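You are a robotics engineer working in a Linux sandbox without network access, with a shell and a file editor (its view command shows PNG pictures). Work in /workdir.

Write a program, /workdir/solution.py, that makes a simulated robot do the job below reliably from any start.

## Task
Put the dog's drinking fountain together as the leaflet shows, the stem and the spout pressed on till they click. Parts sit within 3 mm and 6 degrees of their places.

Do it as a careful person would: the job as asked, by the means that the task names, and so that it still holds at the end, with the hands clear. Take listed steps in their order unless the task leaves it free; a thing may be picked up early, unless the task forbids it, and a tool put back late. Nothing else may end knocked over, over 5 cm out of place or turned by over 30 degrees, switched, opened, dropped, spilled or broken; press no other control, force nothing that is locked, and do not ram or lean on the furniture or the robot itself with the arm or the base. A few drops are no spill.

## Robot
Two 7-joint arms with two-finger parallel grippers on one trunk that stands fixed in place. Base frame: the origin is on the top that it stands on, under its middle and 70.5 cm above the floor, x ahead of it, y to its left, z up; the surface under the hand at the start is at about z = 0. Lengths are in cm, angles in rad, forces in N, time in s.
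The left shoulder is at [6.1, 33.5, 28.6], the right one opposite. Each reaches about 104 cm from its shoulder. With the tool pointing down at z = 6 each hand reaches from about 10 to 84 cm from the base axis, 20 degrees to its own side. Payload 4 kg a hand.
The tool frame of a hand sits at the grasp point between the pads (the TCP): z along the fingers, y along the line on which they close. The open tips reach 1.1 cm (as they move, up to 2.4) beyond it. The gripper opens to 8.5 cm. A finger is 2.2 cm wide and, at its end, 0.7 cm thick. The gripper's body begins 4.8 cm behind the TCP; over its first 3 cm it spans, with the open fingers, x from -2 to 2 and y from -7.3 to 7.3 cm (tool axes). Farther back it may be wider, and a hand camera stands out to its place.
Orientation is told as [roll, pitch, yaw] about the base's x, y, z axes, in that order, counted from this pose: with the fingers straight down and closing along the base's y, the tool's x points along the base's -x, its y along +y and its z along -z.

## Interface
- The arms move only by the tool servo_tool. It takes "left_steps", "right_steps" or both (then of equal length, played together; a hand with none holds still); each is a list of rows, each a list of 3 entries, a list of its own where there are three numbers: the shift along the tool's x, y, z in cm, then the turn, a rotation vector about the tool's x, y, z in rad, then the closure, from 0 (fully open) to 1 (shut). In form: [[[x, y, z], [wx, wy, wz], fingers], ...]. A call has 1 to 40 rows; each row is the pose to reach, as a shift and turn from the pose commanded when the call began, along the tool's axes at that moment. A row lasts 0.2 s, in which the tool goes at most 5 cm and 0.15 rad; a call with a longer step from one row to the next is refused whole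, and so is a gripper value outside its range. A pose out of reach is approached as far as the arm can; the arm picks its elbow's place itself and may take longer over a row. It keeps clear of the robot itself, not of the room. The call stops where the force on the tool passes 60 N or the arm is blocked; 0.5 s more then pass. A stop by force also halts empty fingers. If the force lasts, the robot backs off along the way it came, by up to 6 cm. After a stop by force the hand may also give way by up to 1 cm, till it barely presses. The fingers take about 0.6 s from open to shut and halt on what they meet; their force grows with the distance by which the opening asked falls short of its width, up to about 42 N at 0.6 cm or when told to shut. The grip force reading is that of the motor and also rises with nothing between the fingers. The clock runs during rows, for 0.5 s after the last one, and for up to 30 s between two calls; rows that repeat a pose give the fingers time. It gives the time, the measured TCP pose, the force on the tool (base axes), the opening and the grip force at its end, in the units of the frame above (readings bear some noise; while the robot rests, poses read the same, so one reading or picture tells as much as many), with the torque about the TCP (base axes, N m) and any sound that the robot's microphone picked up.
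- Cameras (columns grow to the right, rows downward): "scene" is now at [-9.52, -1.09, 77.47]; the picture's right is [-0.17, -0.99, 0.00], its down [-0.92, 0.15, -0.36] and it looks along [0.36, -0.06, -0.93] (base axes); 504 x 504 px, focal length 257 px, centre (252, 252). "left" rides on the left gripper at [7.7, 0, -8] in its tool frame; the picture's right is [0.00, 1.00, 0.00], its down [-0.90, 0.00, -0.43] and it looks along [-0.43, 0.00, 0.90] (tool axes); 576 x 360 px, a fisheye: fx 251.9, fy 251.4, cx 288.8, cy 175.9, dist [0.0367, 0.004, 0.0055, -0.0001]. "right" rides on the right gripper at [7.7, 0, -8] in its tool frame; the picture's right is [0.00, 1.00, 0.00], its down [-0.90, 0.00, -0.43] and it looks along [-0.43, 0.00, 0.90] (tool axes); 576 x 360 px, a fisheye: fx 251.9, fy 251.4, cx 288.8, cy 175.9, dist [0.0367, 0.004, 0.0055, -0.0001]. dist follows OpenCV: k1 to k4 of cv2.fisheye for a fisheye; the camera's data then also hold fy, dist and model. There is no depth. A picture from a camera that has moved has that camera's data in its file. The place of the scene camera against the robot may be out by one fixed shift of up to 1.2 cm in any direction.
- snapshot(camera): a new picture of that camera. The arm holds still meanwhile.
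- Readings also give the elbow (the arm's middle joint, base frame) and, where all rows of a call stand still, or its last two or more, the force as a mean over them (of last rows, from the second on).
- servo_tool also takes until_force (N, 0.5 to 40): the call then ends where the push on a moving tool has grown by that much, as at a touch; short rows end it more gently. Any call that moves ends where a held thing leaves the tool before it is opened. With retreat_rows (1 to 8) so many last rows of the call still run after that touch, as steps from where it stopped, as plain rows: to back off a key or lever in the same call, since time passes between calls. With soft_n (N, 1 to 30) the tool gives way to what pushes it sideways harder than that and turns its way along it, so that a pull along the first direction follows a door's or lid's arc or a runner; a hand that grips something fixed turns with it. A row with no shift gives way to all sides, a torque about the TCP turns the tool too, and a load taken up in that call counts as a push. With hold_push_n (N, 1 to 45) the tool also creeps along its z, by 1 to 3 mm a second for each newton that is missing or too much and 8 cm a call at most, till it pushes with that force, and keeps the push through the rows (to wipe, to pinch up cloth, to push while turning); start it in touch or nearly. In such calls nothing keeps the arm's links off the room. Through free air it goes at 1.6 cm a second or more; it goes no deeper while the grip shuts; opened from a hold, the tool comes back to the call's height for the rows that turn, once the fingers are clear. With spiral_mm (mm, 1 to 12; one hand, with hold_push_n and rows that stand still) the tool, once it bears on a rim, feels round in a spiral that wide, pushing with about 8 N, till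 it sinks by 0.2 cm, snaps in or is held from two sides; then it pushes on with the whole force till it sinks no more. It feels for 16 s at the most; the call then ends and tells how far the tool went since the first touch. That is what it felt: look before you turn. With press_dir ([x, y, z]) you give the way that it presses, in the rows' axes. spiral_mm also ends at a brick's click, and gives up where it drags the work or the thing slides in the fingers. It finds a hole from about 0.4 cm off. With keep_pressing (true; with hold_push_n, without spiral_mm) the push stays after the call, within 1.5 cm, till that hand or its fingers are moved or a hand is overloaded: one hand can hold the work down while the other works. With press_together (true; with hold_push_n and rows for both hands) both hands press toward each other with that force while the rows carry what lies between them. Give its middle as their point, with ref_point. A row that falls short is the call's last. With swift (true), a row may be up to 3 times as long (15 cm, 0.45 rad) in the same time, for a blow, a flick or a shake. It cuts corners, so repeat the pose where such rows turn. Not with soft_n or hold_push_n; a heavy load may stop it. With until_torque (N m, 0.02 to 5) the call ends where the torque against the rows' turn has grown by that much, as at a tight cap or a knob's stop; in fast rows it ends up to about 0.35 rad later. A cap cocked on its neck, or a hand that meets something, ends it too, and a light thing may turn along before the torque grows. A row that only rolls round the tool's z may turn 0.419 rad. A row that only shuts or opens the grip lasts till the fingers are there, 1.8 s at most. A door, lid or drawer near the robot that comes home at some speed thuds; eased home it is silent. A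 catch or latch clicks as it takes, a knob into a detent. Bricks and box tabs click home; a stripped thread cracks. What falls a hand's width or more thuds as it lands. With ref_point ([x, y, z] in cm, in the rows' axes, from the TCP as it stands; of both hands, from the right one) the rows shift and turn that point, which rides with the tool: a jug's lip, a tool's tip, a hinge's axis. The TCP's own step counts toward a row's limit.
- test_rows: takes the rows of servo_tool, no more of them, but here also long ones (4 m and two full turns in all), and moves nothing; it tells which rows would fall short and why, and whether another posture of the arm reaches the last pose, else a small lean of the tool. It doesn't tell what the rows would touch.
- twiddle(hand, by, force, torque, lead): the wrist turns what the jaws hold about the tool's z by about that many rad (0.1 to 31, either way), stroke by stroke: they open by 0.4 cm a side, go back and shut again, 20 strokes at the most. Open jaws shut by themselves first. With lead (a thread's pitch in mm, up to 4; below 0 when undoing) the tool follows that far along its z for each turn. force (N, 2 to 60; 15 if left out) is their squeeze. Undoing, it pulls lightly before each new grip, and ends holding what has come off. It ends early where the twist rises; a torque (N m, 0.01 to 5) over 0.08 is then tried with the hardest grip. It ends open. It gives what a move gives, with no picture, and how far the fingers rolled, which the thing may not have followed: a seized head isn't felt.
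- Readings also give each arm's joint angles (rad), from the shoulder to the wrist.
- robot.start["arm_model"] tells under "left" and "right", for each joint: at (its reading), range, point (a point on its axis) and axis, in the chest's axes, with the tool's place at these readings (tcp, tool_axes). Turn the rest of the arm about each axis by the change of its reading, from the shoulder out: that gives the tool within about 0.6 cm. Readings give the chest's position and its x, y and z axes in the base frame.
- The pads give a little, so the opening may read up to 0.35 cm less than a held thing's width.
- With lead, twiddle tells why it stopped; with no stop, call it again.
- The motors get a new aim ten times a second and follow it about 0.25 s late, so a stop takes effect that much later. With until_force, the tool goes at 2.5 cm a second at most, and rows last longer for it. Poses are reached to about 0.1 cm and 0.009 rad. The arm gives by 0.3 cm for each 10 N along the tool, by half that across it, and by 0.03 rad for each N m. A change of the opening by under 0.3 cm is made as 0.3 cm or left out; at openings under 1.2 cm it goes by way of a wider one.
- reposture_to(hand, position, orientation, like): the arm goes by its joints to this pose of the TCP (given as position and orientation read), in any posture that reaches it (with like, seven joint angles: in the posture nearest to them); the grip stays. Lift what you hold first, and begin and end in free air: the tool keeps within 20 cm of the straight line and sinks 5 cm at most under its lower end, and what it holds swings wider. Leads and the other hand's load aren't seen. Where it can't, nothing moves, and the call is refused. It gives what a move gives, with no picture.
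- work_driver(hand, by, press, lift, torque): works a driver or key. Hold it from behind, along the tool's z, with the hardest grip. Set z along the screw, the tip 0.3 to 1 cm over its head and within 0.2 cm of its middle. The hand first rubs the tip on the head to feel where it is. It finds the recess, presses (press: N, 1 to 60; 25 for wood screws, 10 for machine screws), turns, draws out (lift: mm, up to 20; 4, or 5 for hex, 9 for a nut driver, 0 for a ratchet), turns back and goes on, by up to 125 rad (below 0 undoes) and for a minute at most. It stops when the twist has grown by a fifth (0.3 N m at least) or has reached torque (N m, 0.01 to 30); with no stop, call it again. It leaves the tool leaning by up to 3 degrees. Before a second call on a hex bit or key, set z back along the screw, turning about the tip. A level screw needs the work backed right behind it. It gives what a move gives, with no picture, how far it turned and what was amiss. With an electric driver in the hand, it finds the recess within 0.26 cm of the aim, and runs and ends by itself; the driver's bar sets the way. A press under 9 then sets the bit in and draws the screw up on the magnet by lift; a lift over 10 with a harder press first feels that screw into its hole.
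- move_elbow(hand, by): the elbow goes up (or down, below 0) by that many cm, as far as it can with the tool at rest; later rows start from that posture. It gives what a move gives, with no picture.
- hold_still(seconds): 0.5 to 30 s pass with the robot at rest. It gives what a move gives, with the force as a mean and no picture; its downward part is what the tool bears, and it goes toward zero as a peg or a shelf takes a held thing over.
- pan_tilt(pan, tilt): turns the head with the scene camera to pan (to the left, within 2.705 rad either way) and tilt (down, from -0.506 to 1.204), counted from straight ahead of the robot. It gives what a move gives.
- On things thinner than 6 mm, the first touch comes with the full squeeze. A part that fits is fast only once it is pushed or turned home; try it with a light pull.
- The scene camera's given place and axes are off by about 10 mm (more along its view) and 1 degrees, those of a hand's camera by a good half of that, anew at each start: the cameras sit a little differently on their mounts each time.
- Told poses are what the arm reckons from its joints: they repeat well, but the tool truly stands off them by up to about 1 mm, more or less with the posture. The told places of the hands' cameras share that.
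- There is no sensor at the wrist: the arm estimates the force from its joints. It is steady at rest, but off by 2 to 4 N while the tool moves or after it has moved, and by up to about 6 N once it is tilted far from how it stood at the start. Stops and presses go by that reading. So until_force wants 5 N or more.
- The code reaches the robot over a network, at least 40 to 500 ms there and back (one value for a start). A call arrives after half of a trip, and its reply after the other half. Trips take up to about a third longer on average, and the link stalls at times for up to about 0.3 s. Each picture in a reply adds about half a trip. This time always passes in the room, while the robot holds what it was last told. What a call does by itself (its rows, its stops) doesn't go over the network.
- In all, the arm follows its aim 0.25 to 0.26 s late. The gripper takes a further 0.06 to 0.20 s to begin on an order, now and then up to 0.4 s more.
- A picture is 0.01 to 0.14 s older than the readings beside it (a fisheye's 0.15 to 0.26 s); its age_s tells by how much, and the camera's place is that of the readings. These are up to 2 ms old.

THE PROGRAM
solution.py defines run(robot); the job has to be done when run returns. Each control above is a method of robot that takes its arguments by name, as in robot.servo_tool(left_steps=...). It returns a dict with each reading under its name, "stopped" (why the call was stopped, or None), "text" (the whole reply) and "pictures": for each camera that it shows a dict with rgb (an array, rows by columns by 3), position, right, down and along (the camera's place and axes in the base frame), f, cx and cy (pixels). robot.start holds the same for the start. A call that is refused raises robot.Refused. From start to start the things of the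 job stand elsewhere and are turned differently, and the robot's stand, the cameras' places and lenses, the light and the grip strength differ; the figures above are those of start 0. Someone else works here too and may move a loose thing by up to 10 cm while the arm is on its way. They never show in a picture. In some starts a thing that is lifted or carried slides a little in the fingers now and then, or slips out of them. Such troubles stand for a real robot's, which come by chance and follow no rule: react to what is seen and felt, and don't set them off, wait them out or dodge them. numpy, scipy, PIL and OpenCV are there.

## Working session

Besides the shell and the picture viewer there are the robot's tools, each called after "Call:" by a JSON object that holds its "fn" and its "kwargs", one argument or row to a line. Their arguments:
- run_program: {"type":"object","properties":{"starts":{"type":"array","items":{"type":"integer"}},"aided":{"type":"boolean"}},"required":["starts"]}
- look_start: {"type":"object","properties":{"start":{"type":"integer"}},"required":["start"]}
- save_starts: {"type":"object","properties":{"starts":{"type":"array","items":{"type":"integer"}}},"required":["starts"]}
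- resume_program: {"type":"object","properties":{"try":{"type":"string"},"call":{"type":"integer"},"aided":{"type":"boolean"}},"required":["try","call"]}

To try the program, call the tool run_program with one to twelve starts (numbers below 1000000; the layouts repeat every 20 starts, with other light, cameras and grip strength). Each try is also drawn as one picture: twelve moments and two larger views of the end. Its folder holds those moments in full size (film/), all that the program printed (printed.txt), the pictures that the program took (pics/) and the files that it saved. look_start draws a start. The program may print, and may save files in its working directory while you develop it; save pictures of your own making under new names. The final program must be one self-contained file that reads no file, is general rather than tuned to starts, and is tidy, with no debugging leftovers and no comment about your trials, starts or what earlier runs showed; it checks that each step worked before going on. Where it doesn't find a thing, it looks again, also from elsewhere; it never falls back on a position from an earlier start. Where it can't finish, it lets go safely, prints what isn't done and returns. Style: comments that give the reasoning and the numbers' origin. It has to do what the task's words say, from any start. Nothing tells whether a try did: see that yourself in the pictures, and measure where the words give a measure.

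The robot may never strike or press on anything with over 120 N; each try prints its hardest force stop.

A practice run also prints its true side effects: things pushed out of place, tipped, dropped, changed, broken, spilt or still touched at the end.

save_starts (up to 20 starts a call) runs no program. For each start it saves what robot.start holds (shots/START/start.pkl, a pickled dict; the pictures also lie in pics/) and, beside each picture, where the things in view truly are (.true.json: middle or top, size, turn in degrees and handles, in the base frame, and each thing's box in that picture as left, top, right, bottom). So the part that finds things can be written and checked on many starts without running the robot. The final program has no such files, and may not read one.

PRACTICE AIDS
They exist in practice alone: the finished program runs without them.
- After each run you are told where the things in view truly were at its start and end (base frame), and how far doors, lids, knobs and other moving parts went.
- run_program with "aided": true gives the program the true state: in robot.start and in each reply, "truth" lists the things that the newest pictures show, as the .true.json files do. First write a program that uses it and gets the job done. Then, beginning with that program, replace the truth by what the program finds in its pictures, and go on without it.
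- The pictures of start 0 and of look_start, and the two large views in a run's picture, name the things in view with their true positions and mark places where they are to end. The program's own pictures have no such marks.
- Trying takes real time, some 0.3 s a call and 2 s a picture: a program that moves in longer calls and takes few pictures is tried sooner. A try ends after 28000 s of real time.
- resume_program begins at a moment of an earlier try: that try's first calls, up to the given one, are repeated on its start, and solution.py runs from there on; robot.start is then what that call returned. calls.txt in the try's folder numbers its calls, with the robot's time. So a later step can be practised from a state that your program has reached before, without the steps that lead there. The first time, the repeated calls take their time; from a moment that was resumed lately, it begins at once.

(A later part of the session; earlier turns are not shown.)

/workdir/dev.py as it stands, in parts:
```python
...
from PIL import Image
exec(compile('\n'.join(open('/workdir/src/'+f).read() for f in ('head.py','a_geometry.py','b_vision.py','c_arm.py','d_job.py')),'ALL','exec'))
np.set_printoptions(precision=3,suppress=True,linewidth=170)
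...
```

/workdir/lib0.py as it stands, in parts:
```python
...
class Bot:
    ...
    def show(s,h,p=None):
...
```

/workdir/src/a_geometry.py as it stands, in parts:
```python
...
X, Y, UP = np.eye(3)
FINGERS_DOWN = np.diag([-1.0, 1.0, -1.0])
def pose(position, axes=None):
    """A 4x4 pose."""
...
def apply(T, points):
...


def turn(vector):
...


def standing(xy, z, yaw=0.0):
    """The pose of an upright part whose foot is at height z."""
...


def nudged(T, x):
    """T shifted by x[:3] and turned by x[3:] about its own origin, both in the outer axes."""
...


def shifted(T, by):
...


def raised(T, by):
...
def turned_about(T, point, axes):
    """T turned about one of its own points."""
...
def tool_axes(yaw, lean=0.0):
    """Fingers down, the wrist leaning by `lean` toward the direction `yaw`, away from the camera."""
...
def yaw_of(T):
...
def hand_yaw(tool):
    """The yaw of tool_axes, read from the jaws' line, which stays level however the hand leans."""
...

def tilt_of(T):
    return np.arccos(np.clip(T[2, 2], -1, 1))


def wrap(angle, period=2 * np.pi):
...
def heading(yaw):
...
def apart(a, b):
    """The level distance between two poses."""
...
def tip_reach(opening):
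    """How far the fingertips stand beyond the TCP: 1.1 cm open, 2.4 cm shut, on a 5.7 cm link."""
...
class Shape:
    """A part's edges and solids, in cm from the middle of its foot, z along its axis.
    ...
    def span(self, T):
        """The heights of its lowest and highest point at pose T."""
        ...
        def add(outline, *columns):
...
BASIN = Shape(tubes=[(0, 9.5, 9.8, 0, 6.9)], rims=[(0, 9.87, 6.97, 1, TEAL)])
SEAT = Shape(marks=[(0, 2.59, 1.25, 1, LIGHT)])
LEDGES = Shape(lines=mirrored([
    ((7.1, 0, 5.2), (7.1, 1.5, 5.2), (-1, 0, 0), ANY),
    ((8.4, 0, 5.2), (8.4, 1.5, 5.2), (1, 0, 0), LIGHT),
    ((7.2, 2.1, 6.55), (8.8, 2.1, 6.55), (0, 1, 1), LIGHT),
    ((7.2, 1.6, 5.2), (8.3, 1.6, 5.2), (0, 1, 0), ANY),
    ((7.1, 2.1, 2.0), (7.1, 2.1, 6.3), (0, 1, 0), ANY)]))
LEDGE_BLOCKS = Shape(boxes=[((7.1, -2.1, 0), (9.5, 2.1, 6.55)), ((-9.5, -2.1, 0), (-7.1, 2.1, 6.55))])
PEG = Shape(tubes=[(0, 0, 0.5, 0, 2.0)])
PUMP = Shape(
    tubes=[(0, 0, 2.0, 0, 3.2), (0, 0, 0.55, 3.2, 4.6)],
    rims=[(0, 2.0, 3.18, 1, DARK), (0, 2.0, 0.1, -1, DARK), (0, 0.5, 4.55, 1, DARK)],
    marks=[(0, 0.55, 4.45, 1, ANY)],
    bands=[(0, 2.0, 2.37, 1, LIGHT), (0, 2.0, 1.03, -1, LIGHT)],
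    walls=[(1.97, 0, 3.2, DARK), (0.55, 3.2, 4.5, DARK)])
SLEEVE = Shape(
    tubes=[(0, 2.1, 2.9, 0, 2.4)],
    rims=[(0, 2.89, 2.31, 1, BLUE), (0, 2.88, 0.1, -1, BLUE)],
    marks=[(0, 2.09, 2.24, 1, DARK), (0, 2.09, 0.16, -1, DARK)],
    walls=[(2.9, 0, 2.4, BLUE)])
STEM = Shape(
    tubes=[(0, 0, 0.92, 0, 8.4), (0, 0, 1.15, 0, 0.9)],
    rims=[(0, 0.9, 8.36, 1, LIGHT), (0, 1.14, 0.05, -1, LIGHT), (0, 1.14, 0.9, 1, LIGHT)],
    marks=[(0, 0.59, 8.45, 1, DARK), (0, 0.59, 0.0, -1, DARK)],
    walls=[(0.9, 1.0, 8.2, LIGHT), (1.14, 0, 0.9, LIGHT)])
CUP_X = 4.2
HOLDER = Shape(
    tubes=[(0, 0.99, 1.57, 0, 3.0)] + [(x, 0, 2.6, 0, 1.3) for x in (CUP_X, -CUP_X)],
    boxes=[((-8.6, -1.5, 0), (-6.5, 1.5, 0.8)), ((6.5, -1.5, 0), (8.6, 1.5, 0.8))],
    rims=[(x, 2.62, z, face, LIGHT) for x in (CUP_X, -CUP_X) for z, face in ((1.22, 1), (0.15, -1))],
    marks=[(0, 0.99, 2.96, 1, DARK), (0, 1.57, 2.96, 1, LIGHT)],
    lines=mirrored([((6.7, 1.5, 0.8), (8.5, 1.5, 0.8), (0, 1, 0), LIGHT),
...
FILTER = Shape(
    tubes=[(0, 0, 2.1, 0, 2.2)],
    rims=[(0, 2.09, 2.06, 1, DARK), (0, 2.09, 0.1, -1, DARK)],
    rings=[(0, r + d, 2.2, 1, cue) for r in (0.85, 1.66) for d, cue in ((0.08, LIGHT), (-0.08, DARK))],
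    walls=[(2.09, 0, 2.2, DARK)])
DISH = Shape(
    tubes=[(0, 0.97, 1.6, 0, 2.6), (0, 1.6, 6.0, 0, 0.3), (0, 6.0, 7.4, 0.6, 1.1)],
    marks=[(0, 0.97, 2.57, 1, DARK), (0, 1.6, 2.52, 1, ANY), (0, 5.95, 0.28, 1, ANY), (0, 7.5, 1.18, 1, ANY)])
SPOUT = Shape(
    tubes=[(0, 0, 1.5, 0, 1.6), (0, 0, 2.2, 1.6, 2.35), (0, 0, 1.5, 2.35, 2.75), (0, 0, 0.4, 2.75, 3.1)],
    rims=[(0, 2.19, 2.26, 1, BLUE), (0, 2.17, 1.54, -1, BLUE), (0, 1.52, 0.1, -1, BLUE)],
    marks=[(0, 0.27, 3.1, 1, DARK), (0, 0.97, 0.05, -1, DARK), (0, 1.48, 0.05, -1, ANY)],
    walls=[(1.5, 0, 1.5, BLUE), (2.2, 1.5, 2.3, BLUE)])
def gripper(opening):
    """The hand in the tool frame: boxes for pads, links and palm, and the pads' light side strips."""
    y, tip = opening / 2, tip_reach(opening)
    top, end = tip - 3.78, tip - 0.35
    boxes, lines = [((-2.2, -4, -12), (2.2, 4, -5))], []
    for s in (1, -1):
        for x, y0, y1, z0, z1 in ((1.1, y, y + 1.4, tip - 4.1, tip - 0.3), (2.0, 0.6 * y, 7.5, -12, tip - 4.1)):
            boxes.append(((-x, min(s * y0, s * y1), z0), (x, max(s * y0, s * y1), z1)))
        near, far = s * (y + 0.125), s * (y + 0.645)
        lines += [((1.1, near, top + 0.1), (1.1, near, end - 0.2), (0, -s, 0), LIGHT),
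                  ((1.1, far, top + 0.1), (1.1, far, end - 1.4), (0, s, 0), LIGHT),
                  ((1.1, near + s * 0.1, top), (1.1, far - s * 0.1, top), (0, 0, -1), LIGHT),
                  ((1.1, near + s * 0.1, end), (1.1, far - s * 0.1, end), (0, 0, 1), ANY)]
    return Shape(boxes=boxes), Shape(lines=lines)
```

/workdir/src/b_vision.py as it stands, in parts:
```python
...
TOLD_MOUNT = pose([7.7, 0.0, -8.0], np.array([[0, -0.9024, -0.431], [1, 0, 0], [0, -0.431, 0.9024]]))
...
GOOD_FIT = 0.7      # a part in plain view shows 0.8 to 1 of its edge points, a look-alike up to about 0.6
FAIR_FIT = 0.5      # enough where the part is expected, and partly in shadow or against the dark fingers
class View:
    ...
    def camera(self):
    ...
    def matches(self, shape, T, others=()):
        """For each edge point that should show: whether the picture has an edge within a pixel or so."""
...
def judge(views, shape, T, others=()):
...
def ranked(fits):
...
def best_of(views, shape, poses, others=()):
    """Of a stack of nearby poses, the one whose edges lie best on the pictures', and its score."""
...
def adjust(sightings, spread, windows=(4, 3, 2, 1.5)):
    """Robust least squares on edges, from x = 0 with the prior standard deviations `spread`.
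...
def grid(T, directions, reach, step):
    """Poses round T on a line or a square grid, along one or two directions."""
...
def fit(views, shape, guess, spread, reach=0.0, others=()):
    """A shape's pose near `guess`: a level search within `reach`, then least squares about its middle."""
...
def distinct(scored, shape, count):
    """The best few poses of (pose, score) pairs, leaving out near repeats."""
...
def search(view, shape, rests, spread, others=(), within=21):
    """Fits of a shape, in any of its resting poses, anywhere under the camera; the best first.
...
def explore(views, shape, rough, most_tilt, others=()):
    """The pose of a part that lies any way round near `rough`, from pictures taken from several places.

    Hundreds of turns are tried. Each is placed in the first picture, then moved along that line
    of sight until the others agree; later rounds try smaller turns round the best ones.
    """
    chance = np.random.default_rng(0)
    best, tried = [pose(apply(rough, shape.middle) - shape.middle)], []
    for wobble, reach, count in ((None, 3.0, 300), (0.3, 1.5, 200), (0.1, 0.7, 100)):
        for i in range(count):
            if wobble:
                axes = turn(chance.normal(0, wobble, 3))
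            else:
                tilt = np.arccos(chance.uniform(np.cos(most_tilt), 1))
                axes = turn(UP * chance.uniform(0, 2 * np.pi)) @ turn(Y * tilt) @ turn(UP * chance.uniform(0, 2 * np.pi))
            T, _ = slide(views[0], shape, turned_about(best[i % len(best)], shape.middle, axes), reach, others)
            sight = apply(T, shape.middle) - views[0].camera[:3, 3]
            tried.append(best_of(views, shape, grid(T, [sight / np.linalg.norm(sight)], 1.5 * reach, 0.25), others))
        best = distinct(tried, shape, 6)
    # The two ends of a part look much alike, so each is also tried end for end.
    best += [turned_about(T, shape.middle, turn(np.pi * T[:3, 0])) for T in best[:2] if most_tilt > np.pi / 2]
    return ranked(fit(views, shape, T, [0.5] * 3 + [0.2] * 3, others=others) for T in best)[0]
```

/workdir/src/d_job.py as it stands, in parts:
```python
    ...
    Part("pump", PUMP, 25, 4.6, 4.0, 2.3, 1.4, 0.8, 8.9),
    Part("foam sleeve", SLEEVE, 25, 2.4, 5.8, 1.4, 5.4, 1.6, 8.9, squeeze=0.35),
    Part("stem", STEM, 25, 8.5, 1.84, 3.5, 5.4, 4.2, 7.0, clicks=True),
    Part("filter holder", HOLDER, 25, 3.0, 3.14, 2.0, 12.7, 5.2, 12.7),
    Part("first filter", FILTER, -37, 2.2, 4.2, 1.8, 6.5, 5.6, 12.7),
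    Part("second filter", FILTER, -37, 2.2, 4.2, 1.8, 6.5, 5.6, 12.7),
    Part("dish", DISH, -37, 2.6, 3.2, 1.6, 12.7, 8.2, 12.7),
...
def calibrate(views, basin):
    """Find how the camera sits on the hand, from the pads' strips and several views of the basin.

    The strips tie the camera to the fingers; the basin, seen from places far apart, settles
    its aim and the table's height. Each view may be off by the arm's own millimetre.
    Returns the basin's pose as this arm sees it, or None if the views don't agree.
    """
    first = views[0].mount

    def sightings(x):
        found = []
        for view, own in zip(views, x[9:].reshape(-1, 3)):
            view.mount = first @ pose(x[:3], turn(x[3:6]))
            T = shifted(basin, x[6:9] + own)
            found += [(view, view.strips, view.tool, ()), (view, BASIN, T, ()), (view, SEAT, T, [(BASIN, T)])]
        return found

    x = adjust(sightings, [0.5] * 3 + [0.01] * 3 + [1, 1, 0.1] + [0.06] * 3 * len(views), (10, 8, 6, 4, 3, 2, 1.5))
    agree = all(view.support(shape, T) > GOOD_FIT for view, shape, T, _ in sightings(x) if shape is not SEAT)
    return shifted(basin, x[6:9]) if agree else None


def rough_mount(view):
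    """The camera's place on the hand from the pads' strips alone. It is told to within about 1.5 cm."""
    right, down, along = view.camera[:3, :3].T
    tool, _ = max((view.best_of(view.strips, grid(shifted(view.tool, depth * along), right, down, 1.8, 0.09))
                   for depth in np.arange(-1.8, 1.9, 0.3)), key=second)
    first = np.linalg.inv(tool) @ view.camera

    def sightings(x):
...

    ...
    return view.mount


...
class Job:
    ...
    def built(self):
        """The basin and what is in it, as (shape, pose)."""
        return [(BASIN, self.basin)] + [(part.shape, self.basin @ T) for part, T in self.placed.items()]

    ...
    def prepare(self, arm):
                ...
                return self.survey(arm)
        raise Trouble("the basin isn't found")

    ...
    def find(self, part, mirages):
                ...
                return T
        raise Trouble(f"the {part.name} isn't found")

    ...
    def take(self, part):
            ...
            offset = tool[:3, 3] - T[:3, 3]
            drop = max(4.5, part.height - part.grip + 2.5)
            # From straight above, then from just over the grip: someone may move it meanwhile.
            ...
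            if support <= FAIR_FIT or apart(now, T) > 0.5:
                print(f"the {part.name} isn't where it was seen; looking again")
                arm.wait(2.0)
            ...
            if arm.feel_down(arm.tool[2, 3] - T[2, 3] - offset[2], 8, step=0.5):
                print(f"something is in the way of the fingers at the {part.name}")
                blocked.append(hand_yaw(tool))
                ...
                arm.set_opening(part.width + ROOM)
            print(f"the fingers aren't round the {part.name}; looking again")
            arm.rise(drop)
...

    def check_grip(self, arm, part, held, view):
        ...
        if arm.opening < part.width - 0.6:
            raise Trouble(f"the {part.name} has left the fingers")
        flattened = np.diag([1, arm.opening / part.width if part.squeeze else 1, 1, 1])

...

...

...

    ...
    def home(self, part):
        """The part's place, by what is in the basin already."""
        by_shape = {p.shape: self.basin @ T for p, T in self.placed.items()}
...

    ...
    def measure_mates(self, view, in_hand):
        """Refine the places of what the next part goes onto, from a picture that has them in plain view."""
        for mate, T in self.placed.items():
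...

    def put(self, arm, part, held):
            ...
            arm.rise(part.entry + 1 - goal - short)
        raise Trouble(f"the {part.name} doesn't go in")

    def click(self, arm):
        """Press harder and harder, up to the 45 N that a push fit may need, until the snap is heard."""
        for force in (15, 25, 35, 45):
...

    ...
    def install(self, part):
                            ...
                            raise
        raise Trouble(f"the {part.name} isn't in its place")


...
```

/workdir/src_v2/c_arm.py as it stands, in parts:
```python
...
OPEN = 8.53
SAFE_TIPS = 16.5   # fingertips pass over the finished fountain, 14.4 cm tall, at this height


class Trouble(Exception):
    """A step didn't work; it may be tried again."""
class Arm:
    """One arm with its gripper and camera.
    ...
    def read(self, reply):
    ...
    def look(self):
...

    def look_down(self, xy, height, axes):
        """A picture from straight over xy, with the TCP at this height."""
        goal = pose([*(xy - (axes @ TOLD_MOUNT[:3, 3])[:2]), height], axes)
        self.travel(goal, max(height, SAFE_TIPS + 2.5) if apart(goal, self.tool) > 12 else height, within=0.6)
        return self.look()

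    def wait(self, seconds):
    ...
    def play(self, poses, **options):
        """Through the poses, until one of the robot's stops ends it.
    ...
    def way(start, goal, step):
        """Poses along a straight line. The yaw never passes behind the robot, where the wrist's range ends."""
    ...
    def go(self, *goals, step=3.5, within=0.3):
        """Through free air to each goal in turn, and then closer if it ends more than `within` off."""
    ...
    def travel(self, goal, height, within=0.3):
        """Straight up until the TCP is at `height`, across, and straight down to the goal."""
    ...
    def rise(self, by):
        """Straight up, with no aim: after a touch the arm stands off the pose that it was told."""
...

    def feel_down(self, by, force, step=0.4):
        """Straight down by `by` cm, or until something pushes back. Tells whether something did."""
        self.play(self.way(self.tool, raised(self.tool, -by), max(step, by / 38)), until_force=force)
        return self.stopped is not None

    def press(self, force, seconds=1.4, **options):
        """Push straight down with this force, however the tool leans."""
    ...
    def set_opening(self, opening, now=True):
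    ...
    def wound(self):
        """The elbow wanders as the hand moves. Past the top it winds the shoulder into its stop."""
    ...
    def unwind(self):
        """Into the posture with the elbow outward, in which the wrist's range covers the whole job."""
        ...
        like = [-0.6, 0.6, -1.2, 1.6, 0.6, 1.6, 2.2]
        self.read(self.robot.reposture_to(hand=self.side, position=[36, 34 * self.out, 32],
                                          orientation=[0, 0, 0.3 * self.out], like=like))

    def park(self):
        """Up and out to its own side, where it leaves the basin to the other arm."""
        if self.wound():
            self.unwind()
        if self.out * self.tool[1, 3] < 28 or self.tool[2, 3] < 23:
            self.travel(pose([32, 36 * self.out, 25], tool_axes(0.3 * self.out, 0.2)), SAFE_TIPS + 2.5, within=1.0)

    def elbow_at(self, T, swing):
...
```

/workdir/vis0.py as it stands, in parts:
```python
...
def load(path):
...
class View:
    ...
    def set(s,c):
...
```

```bash
cd /workdir && cp -r src src_v3_wip && python3 - <<'E'
import re
def sub(f,a,b):
    s=open('src/'+f).read(); assert s.count(a)==1,(f,a,s.count(a)); open('src/'+f,'w').write(s.replace(a,b))
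open('src/head.py','w').write('''from contextlib import suppress
from dataclasses import dataclass

import cv2
import numpy as np
from scipy.spatial.transform import Rotation
''')
g='a_geometry.py'
sub(g,'''LEDGE_BLOCKS = Shape(boxes=[((7.1, -2.1, 0), (9.5, 2.1, 6.55)), ((-9.5, -2.1, 0), (-7.1, 2.1, 6.55))])
PEG = Shape(tubes=[(0, 0, 0.5, 0, 2.0)])
''','''LEDGE_BLOCKS = Shape(boxes=[((x, y0, z0), (x + 2.4, y1, z1)) for x in (7.1, -9.5)
                            for y0, y1, z0, z1 in ((-2.1, 2.1, 0, 5.1), (-2.1, -1.7, 5.1, 6.55), (1.7, 2.1, 5.1, 6.55))])
''')
sub(g,'''def tilt_of(T):''','''def hand_lean(tool):
    return np.arctan2(tool[2, 0], -tool[2, 2])


def tilt_of(T):''')
sub(g,'''    return Shape(boxes=boxes), Shape(lines=lines)''','''    return Shape(boxes=boxes), Shape(lines=lines)


def hand_boxes(opening):
    """The room that the hand takes, as low and high corners in the tool frame.

    First the fingertips, fingers and links of both sides, then the body, the wrist and the camera.
    """
    y, tip = opening / 2, tip_reach(opening)
    sides = ((1.1, 0.9, tip - 1.5, tip), (1.1, 1.4, tip - 4.1, tip - 1.5), (2.0, 2.6, -4.8, tip - 4.1))
    boxes = [((-x, inner, z0), (x, inner + thick, z1)) for x, thick, z0, z1 in sides for inner in (y, -y - thick)]
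    boxes += [((x0, -half, z0), (x1, half, z1)) for x0, x1, half, z0, z1 in (
        (-2, 2, 6.4 + 0.22 * y, -7.8, -4.8), (-4, 4, 6, -12, -7.8), (-4.5, 4.5, 4.5, -35, -12),
        (4, 9.5, 1.5, -13, -7.3), (3, 7.5, 4.7, -18, -13.5))]
    return np.array(boxes)


def hand_corners(tool, opening):
    """The corners of hand_boxes in the base frame, box by box."""
    boxes = hand_boxes(opening)
    return apply(tool, np.where(np.indices((2, 2, 2)).reshape(3, -1).T, boxes[:, :1], boxes[:, 1:]))''')
v='b_vision.py'
sub(v,'''            tried.append(best_of(views, shape, grid(T, [sight / np.linalg.norm(sight)], 1.5 * reach, 0.25), others))
''','''            T, score = best_of(views, shape, grid(T, [sight / np.linalg.norm(sight)], 1.5 * reach, 0.25), others)
            tried.append((T, score if shape.span(T)[0] > -0.7 else -np.inf))   # nothing lies under the table
''')
c='c_arm.py'
sub(c,'''    def look_down(self, xy, height, axes):
        """A picture from straight over xy, with the TCP at this height."""
        goal = pose([*(xy - (axes @ TOLD_MOUNT[:3, 3])[:2]), height], axes)
        self.travel(goal, max(height, SAFE_TIPS + 2.5) if apart(goal, self.tool) > 12 else height, within=0.6)
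        return self.look()
''','''    def look_down(self, xy, height, yaws=np.arange(-1.5, 1.6, 0.5)):
        """A picture from straight over xy, with the TCP at this height. Some lean aims the camera more nearly down."""
        turns = [tool_axes(yaw, lean) for yaw in yaws for lean in (0.18, 0.35, 0.5)]
        goal = min((pose([*(xy - (axes @ TOLD_MOUNT[:3, 3])[:2]), height], axes) for axes in turns), key=self.effort)
        self.travel(goal, max(height, CRUISE) if apart(goal, self.tool) > 12 else height, within=0.6)
        return self.look()
''')
sub(c,'''SAFE_TIPS = 16.5   # fingertips pass over the finished fountain, 14.4 cm tall, at this height
''','''CRUISE = 19.0   # with the TCP at this height the fingertips pass 2 cm over the finished fountain
''')
sub(c,'''    def feel_down(self, by, force, step=0.4):
        """Straight down by `by` cm, or until something pushes back. Tells whether something did."""
        self.play(self.way(self.tool, raised(self.tool, -by), max(step, by / 38)), until_force=force)
        return self.stopped is not None
''','''    def feel_to(self, goal, force):
        """Slowly to the goal, or until something pushes back. Tells whether something did."""
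        self.play(self.way(self.tool, goal, 0.45), until_force=force)
        return self.stopped is not None
''')
sub(c,'''        self.read(self.robot.reposture_to(hand=self.side, position=[36, 34 * self.out, 32],
                                          orientation=[0, 0, 0.3 * self.out], like=like))
''','''        with suppress(self.robot.Refused):
            self.read(self.robot.reposture_to(hand=self.side, position=[36, 34 * self.out, 32],
                                              orientation=[0, 0, 0.3 * self.out], like=like))
''')
sub(c,'''        """Up and out to its own side, where it leaves the basin to the other arm."""
        if self.wound():
            self.unwind()
        if self.out * self.tool[1, 3] < 28 or self.tool[2, 3] < 23:
            self.travel(pose([32, 36 * self.out, 25], tool_axes(0.3 * self.out, 0.2)), SAFE_TIPS + 2.5, within=1.0)
''','''        """Up and out to its own side, where it leaves the table to the other arm. Near enough will do."""
        if self.wound():
            self.unwind()
        if self.out * self.tool[1, 3] < 45 or self.tool[2, 3] < 26:
            with suppress(Trouble):
                self.travel(pose([32, 50 * self.out, 29], tool_axes(0.3 * self.out, 0.2)), 24, within=1.0)
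''')
s=open('src/'+c).read().rstrip('\n')+'''

    def effort(self, T):
        """A cost for a pose that is reached from above; inf if it can't be.

        An upright, unturned hand is best. The leaflet, which rises behind the parts by 1.4 cm
        for each cm, and the things at the table's right end are given a wide berth.
        """
        yaw, lean = hand_yaw(T), hand_lean(T)
        if abs(yaw) > 2.1 or not -0.65 < lean < 1.4 or (strain := self.strain(T)) == np.inf:
            return np.inf
        strain = max(strain, self.strain(raised(T, max(CRUISE + 4 - T[2, 3], 0))))
        x, y, z = hand_corners(T, OPEN).reshape(-1, 3).T
        trespass = max(0, np.minimum(x - 38 - z / 1.4, y + 10).max(), np.minimum(-54 - y, 22 - z).max())
        return abs(lean) + 0.1 * abs(yaw) + 0.3 * strain + 0.5 * trespass
'''
open('src/'+c,'w').write(s)
E
cat > src/d_plan.py <<'E'
# ---------------------------------------------------------------- the parts and how to hold them

TRAY = 0.4   # height of the trays' floors
ROOM = 1.6   # the jaws open by this much more than a part's width
LEFT_TRAY, RIGHT_TRAY = (26, 25), (26, -37)   # where to look first


@dataclass(eq=False)
class Part:
    name: str
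    shape: Shape
    tray: tuple
    width: float          # where it is gripped
    grip: float           # height of the grip above its foot
    entry: float          # height of its foot where it first meets its mate
    seat: float           # height of its foot when it is home
    clicks: bool = False
    soft: bool = False

    @property
    def swivels(self):
        """All parts but the holder are round, and their turn about their own axis doesn't show."""
        return self.shape is HOLDER

    @property
    def flat(self):
        """The wide parts don't come to rest on their sides."""
        return self.shape in (HOLDER, DISH)

    @property
    def drop(self):
        """Flattened by the jaws, the foam would bind on the pump: it is only started on it, and slides down the rest."""
        return 1.6 if self.soft else 0.0

    def level_spread(self, cm):
        """The freedom of a fit that keeps the part's height and tilt."""
        return [cm, cm, 0, 0, 0, 0.2 * cm * self.swivels]

    def rests(self, z, fallen=False):
        """Poses over the origin in which it may rest at height z: upright, or also askew, lying and upside down."""
        turns = [turn(UP * yaw) for yaw in np.radians(np.arange(-180, 0, 7.5) if self.swivels else [0])]
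        if fallen and not self.flat:
            steps = ((30, 60), (90, 15 if self.shape is STEM else 30), (180, 360))
            turns += [turn(UP * np.radians(yaw)) @ turn(Y * np.radians(tilt))
                      for tilt, step in steps for yaw in range(0, 360, step)]
        poses = [turned_about(np.eye(4), self.shape.middle, axes) for axes in turns]
        return [raised(T, z - self.shape.span(T)[0]) for T in poses]


# In the leaflet's order; its first picture is the basin, which stays where it stands.
# The fingertips end 0.8 cm under the grip: above the seat ring and the cups' rims.
PARTS = [
    Part("pump", PUMP, LEFT_TRAY, 4.0, 2.3, 1.4, 0.8),
    Part("foam sleeve", SLEEVE, LEFT_TRAY, 5.8, 1.4, 5.4, 1.6, soft=True),
    Part("stem", STEM, LEFT_TRAY, 1.84, 3.5, 5.4, 4.2, clicks=True),
    Part("filter holder", HOLDER, LEFT_TRAY, 3.14, 2.0, 12.7, 5.2),
    Part("first filter", FILTER, RIGHT_TRAY, 4.2, 1.8, 6.5, 5.6),
    Part("second filter", FILTER, RIGHT_TRAY, 4.2, 1.8, 6.5, 5.6),
    Part("dish", DISH, RIGHT_TRAY, 3.2, 1.6, 12.7, 8.2),
    Part("spout", SPOUT, LEFT_TRAY, 4.4, 1.7, 12.7, 11.3, clicks=True),
]


def outsides(things):
    """Points on the things, and 3 cm under those: the hand comes from above, so it can't get under anything."""
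    points = np.vstack([apply(T, shape.hull) for shape, T in things])
    return np.vstack([points, points - 3 * UP])


def crowding(tool, opening, points):
    """A cost for a hand within 1.5 cm of the points or as low as the trays' rims (2.4 cm); inf if it touches."""
    boxes = hand_boxes(opening)
    local = apply(np.linalg.inv(tool), points)
    gaps = np.array([np.maximum(low - local, local - high).max(1).min() for low, high in boxes])
    lowest = hand_corners(tool, opening)[4:, :, 2].min()   # of all but the fingers
    if gaps.min() < 0 or lowest < 1:
        return np.inf
    return 0.2 * (np.maximum(1.5 - gaps, 0) ** 2).sum() + max(0, 3.2 - lowest)


def grips(part, T):
    """(tool pose, cost) for each grip with the jaws square to the axis of a part that lies any way round."""
    axis, floor = T[:3, 2], part.shape.span(T)[0]
    first = yaw_of(T) if part.swivels else np.arctan2(axis[1], axis[0])
    for yaw in wrap(first + np.radians(np.arange(0, 360, 15))):
        jaws = heading(yaw + np.pi / 2)
        roll = np.arcsin(np.clip(jaws @ axis, -1, 1))
        # The holder is taken across its hub; the fingers fit between the cups up to 20 degrees off square.
        askew = abs(jaws @ T[:3, 0]) * part.swivels
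        if abs(roll) > 0.3 or askew > 0.3:
            continue
        square = turn(np.cross(axis, jaws) * roll / np.cos(roll))
        for lean in np.arange(-0.6, 0.8, 0.075):
            axes = square @ tool_axes(yaw, lean)
            # A slanting pad's corner reaches up to 1.1 cm nearer the foot; the grip moves up by part of that.
            point = apply(T, UP * (part.grip + 0.7 * abs(axes[:, 0] @ axis)))
            tool = pose(point - axes[:, 2] * (tip_reach(part.width) - 0.8), axes)
            tips = min(hand_corners(tool, part.width + more)[:2, :, 2].min() for more in (0, ROOM))
            yield raised(tool, max(0, floor + 0.2 - tips)), 2 * abs(roll) + 1.2 * askew


def deliveries(arm, part, held, place, points, tilt=0.0):
    """(part's pose, cost) for each way to bring a held part to a place, tilted about the jaws' line if need be.

    held: the part's pose in the tool frame
    """
    to_tool = np.linalg.inv(held)
    for spin in (0, np.pi) if part.swivels else np.arange(-2, 2.1, 0.25) - hand_yaw(place @ to_tool):
        T = place @ standing((0, 0), 0, spin)
        if tilt:
            T = turned_about(T, part.shape.middle, turn(tilt * (T @ to_tool)[:3, 1]))
            T = raised(T, place[2, 3] - part.shape.span(T)[0])
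        cost = arm.effort(T @ to_tool)
        if cost < np.inf:
            yield T, cost + crowding(T @ to_tool, part.width + ROOM, points)


def cheapest(options):
    """Of (thing, cost) pairs the one with the least cost, or (None, inf)."""
    return min([(None, np.inf), *options], key=second)
E
cat > src/e_job.py <<'E'
# ---------------------------------------------------------------- the job

class Failure(Exception):
    """The job can't go on."""


def rough_mount(view):
    """The camera's place on the hand from the pads' strips alone. It is told to within about 1.5 cm."""
    right, down, along = view.camera[:3, :3].T
    tool, _ = max((best_of([view], view.strips, grid(shifted(view.tool, depth * along), (right, down), 1.8, 0.09))
                   for depth in np.arange(-1.8, 1.9, 0.3)), key=second)
    first = np.linalg.inv(tool) @ view.camera

    def sightings(x):
        view.mount = first @ pose(x[:3], turn(x[3:6]))
        return [(view, view.strips, view.tool, ())]

    sightings(adjust(sightings, [0.5] * 3 + [0.007] * 3))
    return view.mount


def calibrate(views, basin):
    """Find how the camera sits on the hand, from the pads' strips and several views of the basin.

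    The strips tie the camera to the fingers; the basin, seen from places far apart, settles
    its aim and the table's height. Each view may be off by the arm's own millimetre.
    Returns the basin's pose as this arm sees it, or None if the views don't agree.
    """
    first = views[0].mount

    def sightings(x):
        found = []
        for view, own in zip(views, x[9:].reshape(-1, 3)):
            view.mount = first @ pose(x[:3], turn(x[3:6]))
            T = shifted(basin, x[6:9] + own)
            found += [(view, view.strips, view.tool, ()), (view, BASIN, T, ()), (view, SEAT, T, [(BASIN, T)])]
        return found

    x = adjust(sightings, [0.5] * 3 + [0.01] * 3 + [1, 1, 0.1] + [0.06] * 3 * len(views), (10, 8, 6, 4, 3, 2, 1.5))
    agree = all(view.matches(shape, T).mean() > GOOD_FIT for view, shape, T, _ in sightings(x) if shape is not SEAT)
    return shifted(basin, x[6:9]) if agree else None


class Job:
    def __init__(self, robot):
        self.robot = robot
        self.arms = [Arm(robot, "right"), Arm(robot, "left")]
        self.sighted = []      # the arms whose cameras are calibrated
        self.basin = None      # its pose, with x along the ledges
        self.seen = {}         # loose part -> where it was last seen
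        self.spots = {}        # part -> where it stood before it was first gripped
        self.placed = {}       # part -> its pose in the basin's frame
        self.clicked = set()
        self.load = None       # (arm, part, its pose in the tool frame) while one is held

    def note(self, *what):
        pass

    def use(self, arm):
        """Get this arm ready; the other one makes room."""
        for other in self.arms:
            if other is not arm:
                other.park()
        if arm.wound():
            arm.unwind()
        return arm

    def arm_for(self, y):
        """The arm on that side of the basin, unless its camera is of no use."""
        return self.use(max(self.sighted, key=lambda arm: arm.out * (y - self.basin[1, 3])))

    def built(self):
        """The basin and what is in it, as (shape, pose)."""
        return ([(BASIN, self.basin), (LEDGE_BLOCKS, self.basin)]
                + [(part.shape, self.basin @ T) for part, T in self.placed.items()])

    def around(self, part):
        """All that is known besides this part, as (shape, pose)."""
        return self.built() + [(other.shape, T) for other, T in self.seen.items() if other is not part]

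    def skyline(self, part):
        """The height to be cleared with this part; at least that of the stem on its peg."""
        return max(8.9, *(shape.span(T)[1] for shape, T in self.around(part)))

    def home(self, part):
        """The part's place, by what is in the basin already."""
        poses = dict(self.built())
        if part.shape is FILTER:
            end = -1 if FILTER in poses else 1
            return standing(apply(poses[HOLDER], end * CUP_X * X), part.seat, yaw_of(self.basin))
        return standing(poses.get(STEM, poses.get(PUMP, self.basin))[:2, 3], part.seat, yaw_of(self.basin))

    def is_home(self, part, T):
        """Once a part is down in its seat, the fit holds it closer than the 3 mm and 6 degrees allowed.

        So it is the height and the tilt that tell; pictures give those to 0.2 cm and 2 degrees.
        """
        home = self.home(part)
        return (apart(T, home) < 0.45 and -0.5 < T[2, 3] - part.seat < 0.3 and tilt_of(T) < 0.09
                and abs(wrap(yaw_of(T) - yaw_of(home), np.pi)) * part.swivels < 0.09)

    # ---- the basin

    def prepare(self, arm):
        """Find the basin with this arm's camera and calibrate the camera on it. Tells whether that worked."""
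        self.use(arm)
        for x, y in ((27, 2), (27, 2), (33, 16), (27, -12)):
            with suppress(Trouble):
                arm.set_opening(OPEN, now=False)
                views = [arm.look_down((x, arm.out * y), 26)]
                arm.mount = rough_mount(views[0])
                rough = search(views[0], BASIN, [np.eye(4)], [1, 1, 0.3, 0, 0, 0])[0]
                if rough.support < GOOD_FIT:
                    continue
                for height, yaw, opening in ((24, 1.4 * arm.out, 2.5), (14, 0, OPEN)):
                    arm.set_opening(opening, now=False)
                    views.append(arm.look_down(rough.pose[:2, 3], height, [yaw]))
                basin = calibrate(views, standing(rough.pose[:2, 3], 0))
                self.note("calib", None, arm, views, basin)
                if basin is not None:
                    arm.mount = views[0].mount
                    arm.height_shift -= basin[2, 3]
                    self.basin = standing(basin[:2, 3], 0, -np.pi / 2)
                    self.survey(arm)
                    return True
        return False

    def survey(self, arm):
        """Find the basin and its turn afresh, once two looks agree that it stands still."""
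        for shift in (0, 0, 0, 8, -8, 0):
            view = arm.look_down(self.basin[:2, 3] + [0, shift], 22)
            others = [(self.load[1].shape, view.tool @ self.load[2])] if self.load else []
            rim = search(view, BASIN, [np.eye(4)], [1, 1, 0.05, 0, 0, 0], others, within=14)[0]
            still = apart(rim.pose, self.basin) < 0.3
            if rim.support > GOOD_FIT:
                self.basin = standing(rim.pose[:2, 3], 0, yaw_of(self.basin))
                if still:
                    # The ledges show the turn until the holder lies in them.
                    shape, z = next(((HOLDER, part.seat) for part in self.placed if part.swivels), (LEDGES, 0))
                    others.append((BASIN, self.basin))
                    turns = [standing(rim.pose[:2, 3], z, yaw_of(self.basin) + yaw)
                             for yaw in np.radians(np.arange(-90, 90, 1.5))]
                    T, _ = max((best_of([view], shape, T[None], others) for T in turns), key=second)
                    found = fit([view], shape, T, [0, 0, 0, 0, 0, 0.05], others=others)
                    self.basin = raised(found.pose, -z)
                    self.note("basin", None, view, self.basin, found.support)
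                    return
            arm.wait(1.5)
        raise Trouble("the basin isn't found")

    def follow_basin(self, arm, view, other):
        """Update the basin's place from its rim. Tells whether it still stood about where it had."""
        rim = fit([view], BASIN, self.basin, [0.3, 0.3, 0.1, 0, 0, 0], 0.8, [other, *self.built()[2:]])
        self.note("basin", None, view, rim.pose, rim.support)
        # The two arms' reckonings of it differ by up to 0.4 cm.
        if rim.support > GOOD_FIT and apart(rim.pose, self.basin) < 0.6:
            self.basin = standing(rim.pose[:2, 3], 0, yaw_of(self.basin))
            return True
        print("the basin doesn't show where it was; looking for it")
        self.survey(arm)
        return False

    # ---- finding a part

    def take_stock(self, view, wanted=None):
        """Note which loose parts stand upright under the camera, and return their fits.

        The dark round parts and the sleeve's hole look much alike, so a place that is claimed
        twice goes to the part with more evidence.
        """
        claims, stock = [], {}
        for part in PARTS[len(self.placed):]:
            last = self.seen.get(part, standing(part.tray, TRAY))
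            if part is wanted or apart(last, view.camera) < 21:
                near = fit([view], part.shape, last, part.level_spread(1), 1.0, self.built())
                if part in self.seen and near.support > FAIR_FIT:
                    claims.append((part, near))
                if part not in self.seen or near.support < GOOD_FIT:
                    claims += [(part, found) for found in
                               search(view, part.shape, part.rests(TRAY), part.level_spread(1), self.built())
                               if found.support > GOOD_FIT]
        for part, found in sorted(claims, key=lambda claim: -claim[1].evidence):
            if part not in stock and all(apart(found.pose, other.pose) > 2.5 for other in stock.values()):
                stock[part] = found
                self.seen = {other: T for other, T in self.seen.items() if apart(found.pose, T) > 2.5}
                self.seen[part] = found.pose
                self.note("spot", part, view, found.pose, found.support)
        return stock

    def suspects(self, view, part, mirages):
        """The one or two likeliest poses of the part in a wide view. A mirage is given up after two looks."""
        def fresh(found):
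            return (found.support > FAIR_FIT and sum(apart(found.pose, T) < 1.5 for T in mirages) < 2
                    and all(apart(found.pose, T) > 2.5 for other, T in self.seen.items() if other is not part))

        upright = self.take_stock(view, part).get(part)
        if upright and upright.support > GOOD_FIT and fresh(upright):
            return [upright.pose]
        spread, others = [1, 1, 0.5, 0.2, 0.2, 0.2], self.around(part)
        fits = search(view, part.shape, part.rests(TRAY, fallen=True), spread, others)
        if apart(view.camera, self.basin) < 5:
            # It may have come down on what is built.
            for z in np.arange(3.1, part.entry + 1, 2.7):
                fits += search(view, part.shape, part.rests(z, fallen=True), spread, others, within=9)
        return distinct([(found.pose, found.evidence) for found in fits if fresh(found)], part.shape, 2)

    def find(self, part):
        """Look for the part over its tray, in the basin, over the other tray and then all round.

        Returns the arm that found it and its pose.
        """
        places = [part.tray, part.tray, self.basin[:2, 3], LEFT_TRAY if part.tray is RIGHT_TRAY else RIGHT_TRAY]
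        places += [(x, y) for y in sorted((-45, -22, 0, 22, 45), key=lambda y: abs(y - part.tray[1])) for x in (19, 33)]
        mirages = []
        for place in places:
            with suppress(Trouble):
                arm = self.arm_for(place[1])
                arm.set_opening(OPEN, now=False)
                for rough in self.suspects(arm.look_down(place, 24), part, mirages):
                    mirages.append(rough)
                    if (T := self.examine(arm, part, rough)) is not None:
                        return arm, T
        raise Failure(f"the {part.name} isn't found")

    def examine(self, arm, part, rough):
        """The part's pose from close views round `rough`, or None if they don't show it."""
        shape, middle = part.shape, apply(rough, part.shape.middle)[:2]
        height = max(14, max(self.skyline(part), shape.span(rough)[1]) + 3.2)
        arm.set_opening(OPEN, now=False)
        slanting, above = (arm.look_down(middle + offset, height) for offset in ([-6, 3], 0))
        if apart(rough, self.basin) < 7 and not self.follow_basin(arm, above, (shape, rough)):
            return None
        views, others, spread = [above, slanting], self.around(part), [0.4] * 3 + [0.08] * 3
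        found = fit(views, shape, rough, spread, 1.0, others)
        self.note("close", part, above, found.pose, found.support)
        if part in self.clicked or found.support > FAIR_FIT and self.is_home(part, found.pose):
            level = part.seat
        else:
            # One that has been in the fingers may have fallen, and may lie any way round.
            if found.support < GOOD_FIT or part in self.spots:
                views.append(arm.look_down(middle + [-3, -7], height))
                found = ranked([fit(views, shape, found.pose, spread, others=others),
                                explore(views, shape, rough, 1.0 if part.flat else np.pi, others)])[0]
                self.note("explore", part, above, found.pose, found.support)
            if found.support < GOOD_FIT:
                return None
            if tilt_of(found.pose) > 0.09:
                return found.pose
            level = TRAY if abs(found.pose[2, 3] - TRAY) < 0.3 else found.pose[2, 3]
        # An upright part is placed best from straight above, with its height known.
        T = standing(apply(found.pose, shape.middle), level, yaw_of(found.pose))
        return fit([above], shape, T, part.level_spread(0.1), others=others).pose

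    # ---- taking a part

    def seating(self, arm, part, held):
        """The best pose of the held part at its place, and its cost."""
        return cheapest(deliveries(arm, part, held, raised(self.home(part), part.drop), outsides(self.around(part))))

    def setting_down(self, arm, part, held):
        """The best pose in which to let the held part go on a vacant spot of the trays, and its cost.

        A squat part rocks upright from 0.4 rad, the stem only from next to none. Where the hand
        can't turn that far, the part is laid on its side with its top away from the shoulder:
        the wrist needs room on that side to stand it up with the next grip.
        """
        tilts = [0] if part.flat or part.shape is STEM else [0, 0.2, -0.2, 0.4, -0.4]
        tilts += [] if part.flat else [np.pi / 2, -np.pi / 2]
        points, options = outsides(self.around(part)), []
        for owner, spot in self.spots.items():
            # The stem's own spot has the peg on it.
            vacant = all(apart(spot, T) > 5 for other, T in self.seen.items() if other is not part)
            if vacant and owner.shape is not STEM and (owner is part or not part.flat):
                away = (spot[:3, 3] - arm.shoulder) * [1, 1, 0]
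                options += [(T, cost + 2 * abs(tilt) - T[:3, 2] @ away / np.linalg.norm(away) * (abs(tilt) > 1))
                            for tilt in tilts for T, cost in deliveries(arm, part, held, spot, points, tilt)]
        return cheapest(options)

    def plan_grip(self, finder, part, T, failed):
        """The arm and the tool's pose for a grip that is clear of other things and lets the part be put in.

        Where there is none, one that lets it be set down better. Grips like those that failed are shunned.
        """
        points, onward, options = outsides(self.around(part) + [(part.shape, T)]), {}, []
        for tool, cost in grips(part, T):
            cost += sum((tool[:3, 1] @ bad[:3, 1]) ** 4 + 0.5 * (tool[:3, 2] @ bad[:3, 2]) ** 20 for bad in failed)
            options += [(cost + arm.effort(tool) + (arm is not finder), arm, tool) for arm in self.sighted]
        best = None, np.inf
        for cost, arm, tool in sorted(options, key=lambda option: option[0]):
            if cost < best[1] and (cost := cost + crowding(tool, part.width + ROOM, points)) < best[1]:
                held = np.linalg.inv(tool) @ T
                kind = arm, *np.round(held[:3, 2], 2)
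                if kind not in onward:
                    onward[kind] = self.seating(arm, part, held)[1]
                    if onward[kind] == np.inf and cost + 3 < best[1]:
                        onward[kind] = 3 + self.setting_down(arm, part, held)[1]
                best = min(best, ((arm, tool), cost + onward[kind]), key=second)
        if best[0] is None:
            raise Trouble(f"the fingers can't get at the {part.name}")
        self.note("plan", part, *best)
        return best[0]

    def confirm(self, arm, part, T, within):
        """The part's pose in a new picture; someone may have moved it meanwhile."""
        view = arm.look()
        found = fit([view], part.shape, T, part.level_spread(0.5), 0.8, self.around(part))
        self.note("confirm", part, view, found.pose, found.support)
        if found.support < FAIR_FIT or apart(found.pose, T) > within:
            raise Trouble(f"the {part.name} isn't where it was seen")
        return found.pose

    def take(self, finder, part, T, failed):
        """Grip the part, which then is the load."""
        self.seen[part] = T
        self.spots.setdefault(part, standing(apply(T, part.shape.middle), TRAY, yaw_of(T)))
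        arm, tool = self.plan_grip(finder, part, T, failed)
        self.use(arm)
        arm.set_opening(part.width + ROOM, now=False)
        failed.append(tool)
        over = raised(tool, max(4.5, part.shape.span(T)[1] + 3.5 - tool[2, 3]))
        arm.travel(over, max(arm.tool[2, 3], CRUISE * (apart(over, arm.tool) > 12)), within=0.15)
        failed.pop()
        now = self.confirm(arm, part, T, 0.6)
        # From here a slanting view confuses height with distance, but it is exact along the jaws' line.
        tool = shifted(tool, tool[:3, 1] * (tool[:3, 1] @ (now - T)[:3, 3]))
        if arm.feel_to(tool, 8):
            failed.append(tool)
            raise Trouble(f"something is in the way of the fingers at the {part.name}")
        now = self.confirm(arm, part, now, 0.4)
        # The foam is held by a squeeze of 0.35 cm; all else by the full grip.
        arm.set_opening(part.width - 0.35 if part.soft else 0)
        if abs(arm.opening - part.width) > 0.45:
            arm.set_opening(part.width + ROOM)
            failed.append(tool)
            raise Trouble(f"the fingers aren't round the {part.name}")
        held = np.linalg.inv(arm.tool) @ now
        held[1, 3] = 0   # the jaws centre what they hold
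        del self.seen[part]
        self.load = arm, part, held

    def check_grip(self, view):
        """Update the load's pose in the tool frame from a picture: it may have slid down, or out."""
        arm, part, held = self.load
        flattened = np.diag([1, arm.opening / part.width if part.soft else 1, 1, 1])
        squeeze = view.tool @ flattened @ np.linalg.inv(view.tool)
        slides = grid(view.tool @ held, [UP], 1.2, 0.08)
        start = np.linalg.inv(squeeze) @ best_of([view], part.shape, squeeze @ slides)[0]

        def at(x):
            return nudged(shifted(start, view.tool[:3, :3] @ x[:3]), [0, 0, x[3], 0, 0, x[4]])

        def sightings(x):
            return [(view, part.shape, squeeze @ at(x), ()),
                    (view, view.strips, shifted(view.tool, view.tool[:3, 1] * x[1]), ())]

        x = adjust(sightings, [0.02, 0.1, 0.02, 0.1, 0.02 * part.swivels], (6, 4, 3, 2, 1.5))
        support = judge([view], part.shape, squeeze @ at(x)).support
        self.note("grip", part, view, at(x), support)
        # The jaws close up when a hard part goes; with the foam they stay as they are.
        if support < FAIR_FIT if part.soft else arm.opening < part.width - 0.6:
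            self.load = None
            raise Trouble(f"the {part.name} has left the fingers")
        if support > FAIR_FIT:
            self.load = arm, part, np.linalg.inv(view.tool) @ at(x)

    # ---- putting a part in

    def tool_for(self, T):
        """The tool's pose that has the load at T."""
        return T @ np.linalg.inv(self.load[2])

    def carry(self, T):
        """Lift the load over everything and bring it across, to above T."""
        arm, part, held = self.load
        height = self.skyline(part) + 2
        arm.go(raised(arm.tool, max(0, height - part.shape.span(arm.tool @ held)[0])), step=2.5, within=1.0)
        arm.go(raised(self.tool_for(T), height - part.shape.span(T)[0]))

    def let_go(self):
        """Open and rise. Returns where the part was left."""
        (arm, part, held), self.load = self.load, None
        T = arm.tool @ held
        arm.set_opening(part.width + ROOM)
        arm.rise(3)
        return T

    def set_down(self):
        """Set the load down on a vacant spot, or failing that where it is. Returns where it was left."""
        arm, part, held = self.load
        T, _ = self.setting_down(arm, part, held)
        self.note("setdown", part, arm, T, held)
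        if T is not None:
            with suppress(Trouble):
                self.carry(T)
                arm.go(raised(self.tool_for(T), 1.5))
        arm.feel_to(raised(arm.tool, TRAY - 0.1 - part.shape.span(arm.tool @ held)[0]), 6)
        return self.let_go()

    def measure_mates(self, view, in_hand):
        """Refine the places of what the next part goes onto, from a picture that has them in plain view."""
        for mate, T in self.placed.items():
            if mate.shape in (STEM, HOLDER):
                others = [in_hand] + [thing for thing in self.built() if thing[0] is not mate.shape]
                found = fit([view], mate.shape, self.basin @ T, mate.level_spread(0.15), others=others)
                self.note("mate", mate, view, found.pose, found.support)
                if found.support > FAIR_FIT:
                    self.placed[mate] = np.linalg.inv(self.basin) @ found.pose

    def line_up(self, T):
        """Bring the load to just over its mate, turned as in T. Returns the pose to lower it to, or None."""
        arm, part, _ = self.load
        axes = self.tool_for(T)[:3, :3]
        # From a little ahead the camera looks straight down on the mate, past the part in the hand.
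        self.carry(shifted(T, axes[:, 1] * 5 * part.swivels - axes[:, 0] * [1, 1, 0] * (9.5 if part.shape is DISH else 5)))
        view = arm.look()
        self.check_grip(view)
        in_hand = part.shape, view.tool @ self.load[2]
        if not self.follow_basin(arm, view, in_hand):
            return None
        self.measure_mates(view, in_hand)
        T = pose(self.home(part)[:3, 3] + UP * part.drop, T[:3, :3])
        arm.travel(self.tool_for(raised(T, part.entry + 0.8 - T[2, 3])), arm.tool[2, 3], within=0.15)
        self.check_grip(arm.look())
        arm.go(self.tool_for(raised(T, part.entry + 0.5 - T[2, 3])), within=0.08)
        return T

    def put(self):
        """Lower the load into its place by feel. Returns where it was left."""
        arm, part, _ = self.load

        def short():
            return (arm.tool @ self.load[2])[2, 3] - goal[2, 3]

        for _ in range(3):
            goal, _ = self.seating(*self.load)
            if goal is None:
                return self.set_down()
            if (goal := self.line_up(goal)) is None:
                continue
            arm.snapped = False
            arm.feel_to(raised(arm.tool, -short() - 0.6 * (not part.soft)), 6)
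            self.note("down", part, arm, self.load[2], short())
            if abs(short()) > 0.3 or arm.opening < part.width - 0.6:
                self.check_grip(arm.look())
            if short() > 0.35 and not part.soft:
                arm.press(10, spiral_mm=4)
                self.note("down", part, arm, self.load[2], short())
            if abs(short()) < 0.35:
                if part.clicks:
                    self.click(arm, part)
                return self.let_go()
            print(f"the {part.name} stops {short():.1f} cm above its place; lining it up again")
        raise Trouble(f"the {part.name} doesn't go in")

    def click(self, arm, part):
        """Press harder and harder, up to the 45 N that a push fit may need, until the snap is heard."""
        for force in (15, 25, 35, 45):
            if not arm.snapped:
                arm.press(force)
                self.note("pressed", part, arm, force)
        arm.press(3, seconds=1.0)
        if arm.snapped:
            self.clicked.add(part)

    def press_on(self, arm, part, T):
        """Press a part that sits on its mate, but hasn't clicked, with the shut fingertips on its top."""
        print(f"the {part.name} hasn't clicked; pressing on its top")
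        tool = pose(apply(T, 2 * part.shape.middle) + UP * tip_reach(0), FINGERS_DOWN)
        arm.set_opening(0, now=False)
        arm.travel(raised(tool, 1), CRUISE + 1, within=0.1)
        arm.snapped = False
        if arm.feel_to(raised(tool, -1), 6):
            self.click(arm, part)
        arm.rise(3)

    # ---- the whole

    def recover(self):
        """Set down what is held, and get the hands up and away from the parts."""
        if self.load:
            with suppress(Trouble):
                self.check_grip(self.load[0].look())
                self.set_down()
        for arm in self.arms:
            if arm.tool[2, 3] < 14:
                arm.rise(14 - arm.tool[2, 3])

    def install(self, part):
        """Move the part, and look at what came of it, until it is seen to sit in its place."""
        arm, left_at, failed = None, None, []
        for _ in range(12):
            try:
                T = None if left_at is None else self.examine(arm, part, left_at)
                left_at = None
                if T is None:
                    arm, T = self.find(part)
                # Pulling at one that has clicked would lift out all that hangs on it.
                if part not in self.clicked and not self.is_home(part, T):
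                    self.take(arm, part, T, failed)
                    arm = self.load[0]
                    left_at = self.put()
                    if apart(left_at, self.home(part)) < 1:
                        left_at = self.home(part)
                elif part.clicks and part not in self.clicked:
                    self.press_on(arm, part, T)
                    left_at = T
                else:
                    self.seen.pop(part, None)
                    self.placed[part] = np.linalg.inv(self.basin) @ T
                    return
            except (Trouble, self.robot.Refused) as trouble:
                print(trouble)
                left_at = None
                self.recover()
        raise Failure(f"the {part.name} isn't in its place")

    def assemble(self):
        for arm in self.arms:
            arm.unwind()
        for arm in self.arms:
            if self.prepare(arm):
                self.sighted.append(arm)
                if arm.side == "right":
                    # Known from the start, the filters can't be mistaken for a pump that gets lost.
                    self.take_stock(arm.look_down(RIGHT_TRAY, 24))
        if not self.sighted:
            raise Failure("the basin isn't found")
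        for part in PARTS:
            self.install(part)


def run(robot):
    job = Job(robot)
    try:
        job.assemble()
    except (Failure, Trouble, robot.Refused) as failure:
        print(f"{failure}; not done: {', '.join(part.name for part in PARTS if part not in job.placed)}")
    with suppress(robot.Refused):
        job.recover()
        for arm in job.arms:
            arm.park()
E
git init -q . 2>/dev/null; rm -f src/d_job.py
sed -i "s/'d_job.py')/'d_plan.py','e_job.py')/" build.sh dev.py
sed -i "s/part.height/2*part.shape.middle[2]/g" ds.py t11.py t13.py src/z_dev.py
rm -rf .git; python3 -c "import dev" && echo ok
```

```text
ok
```

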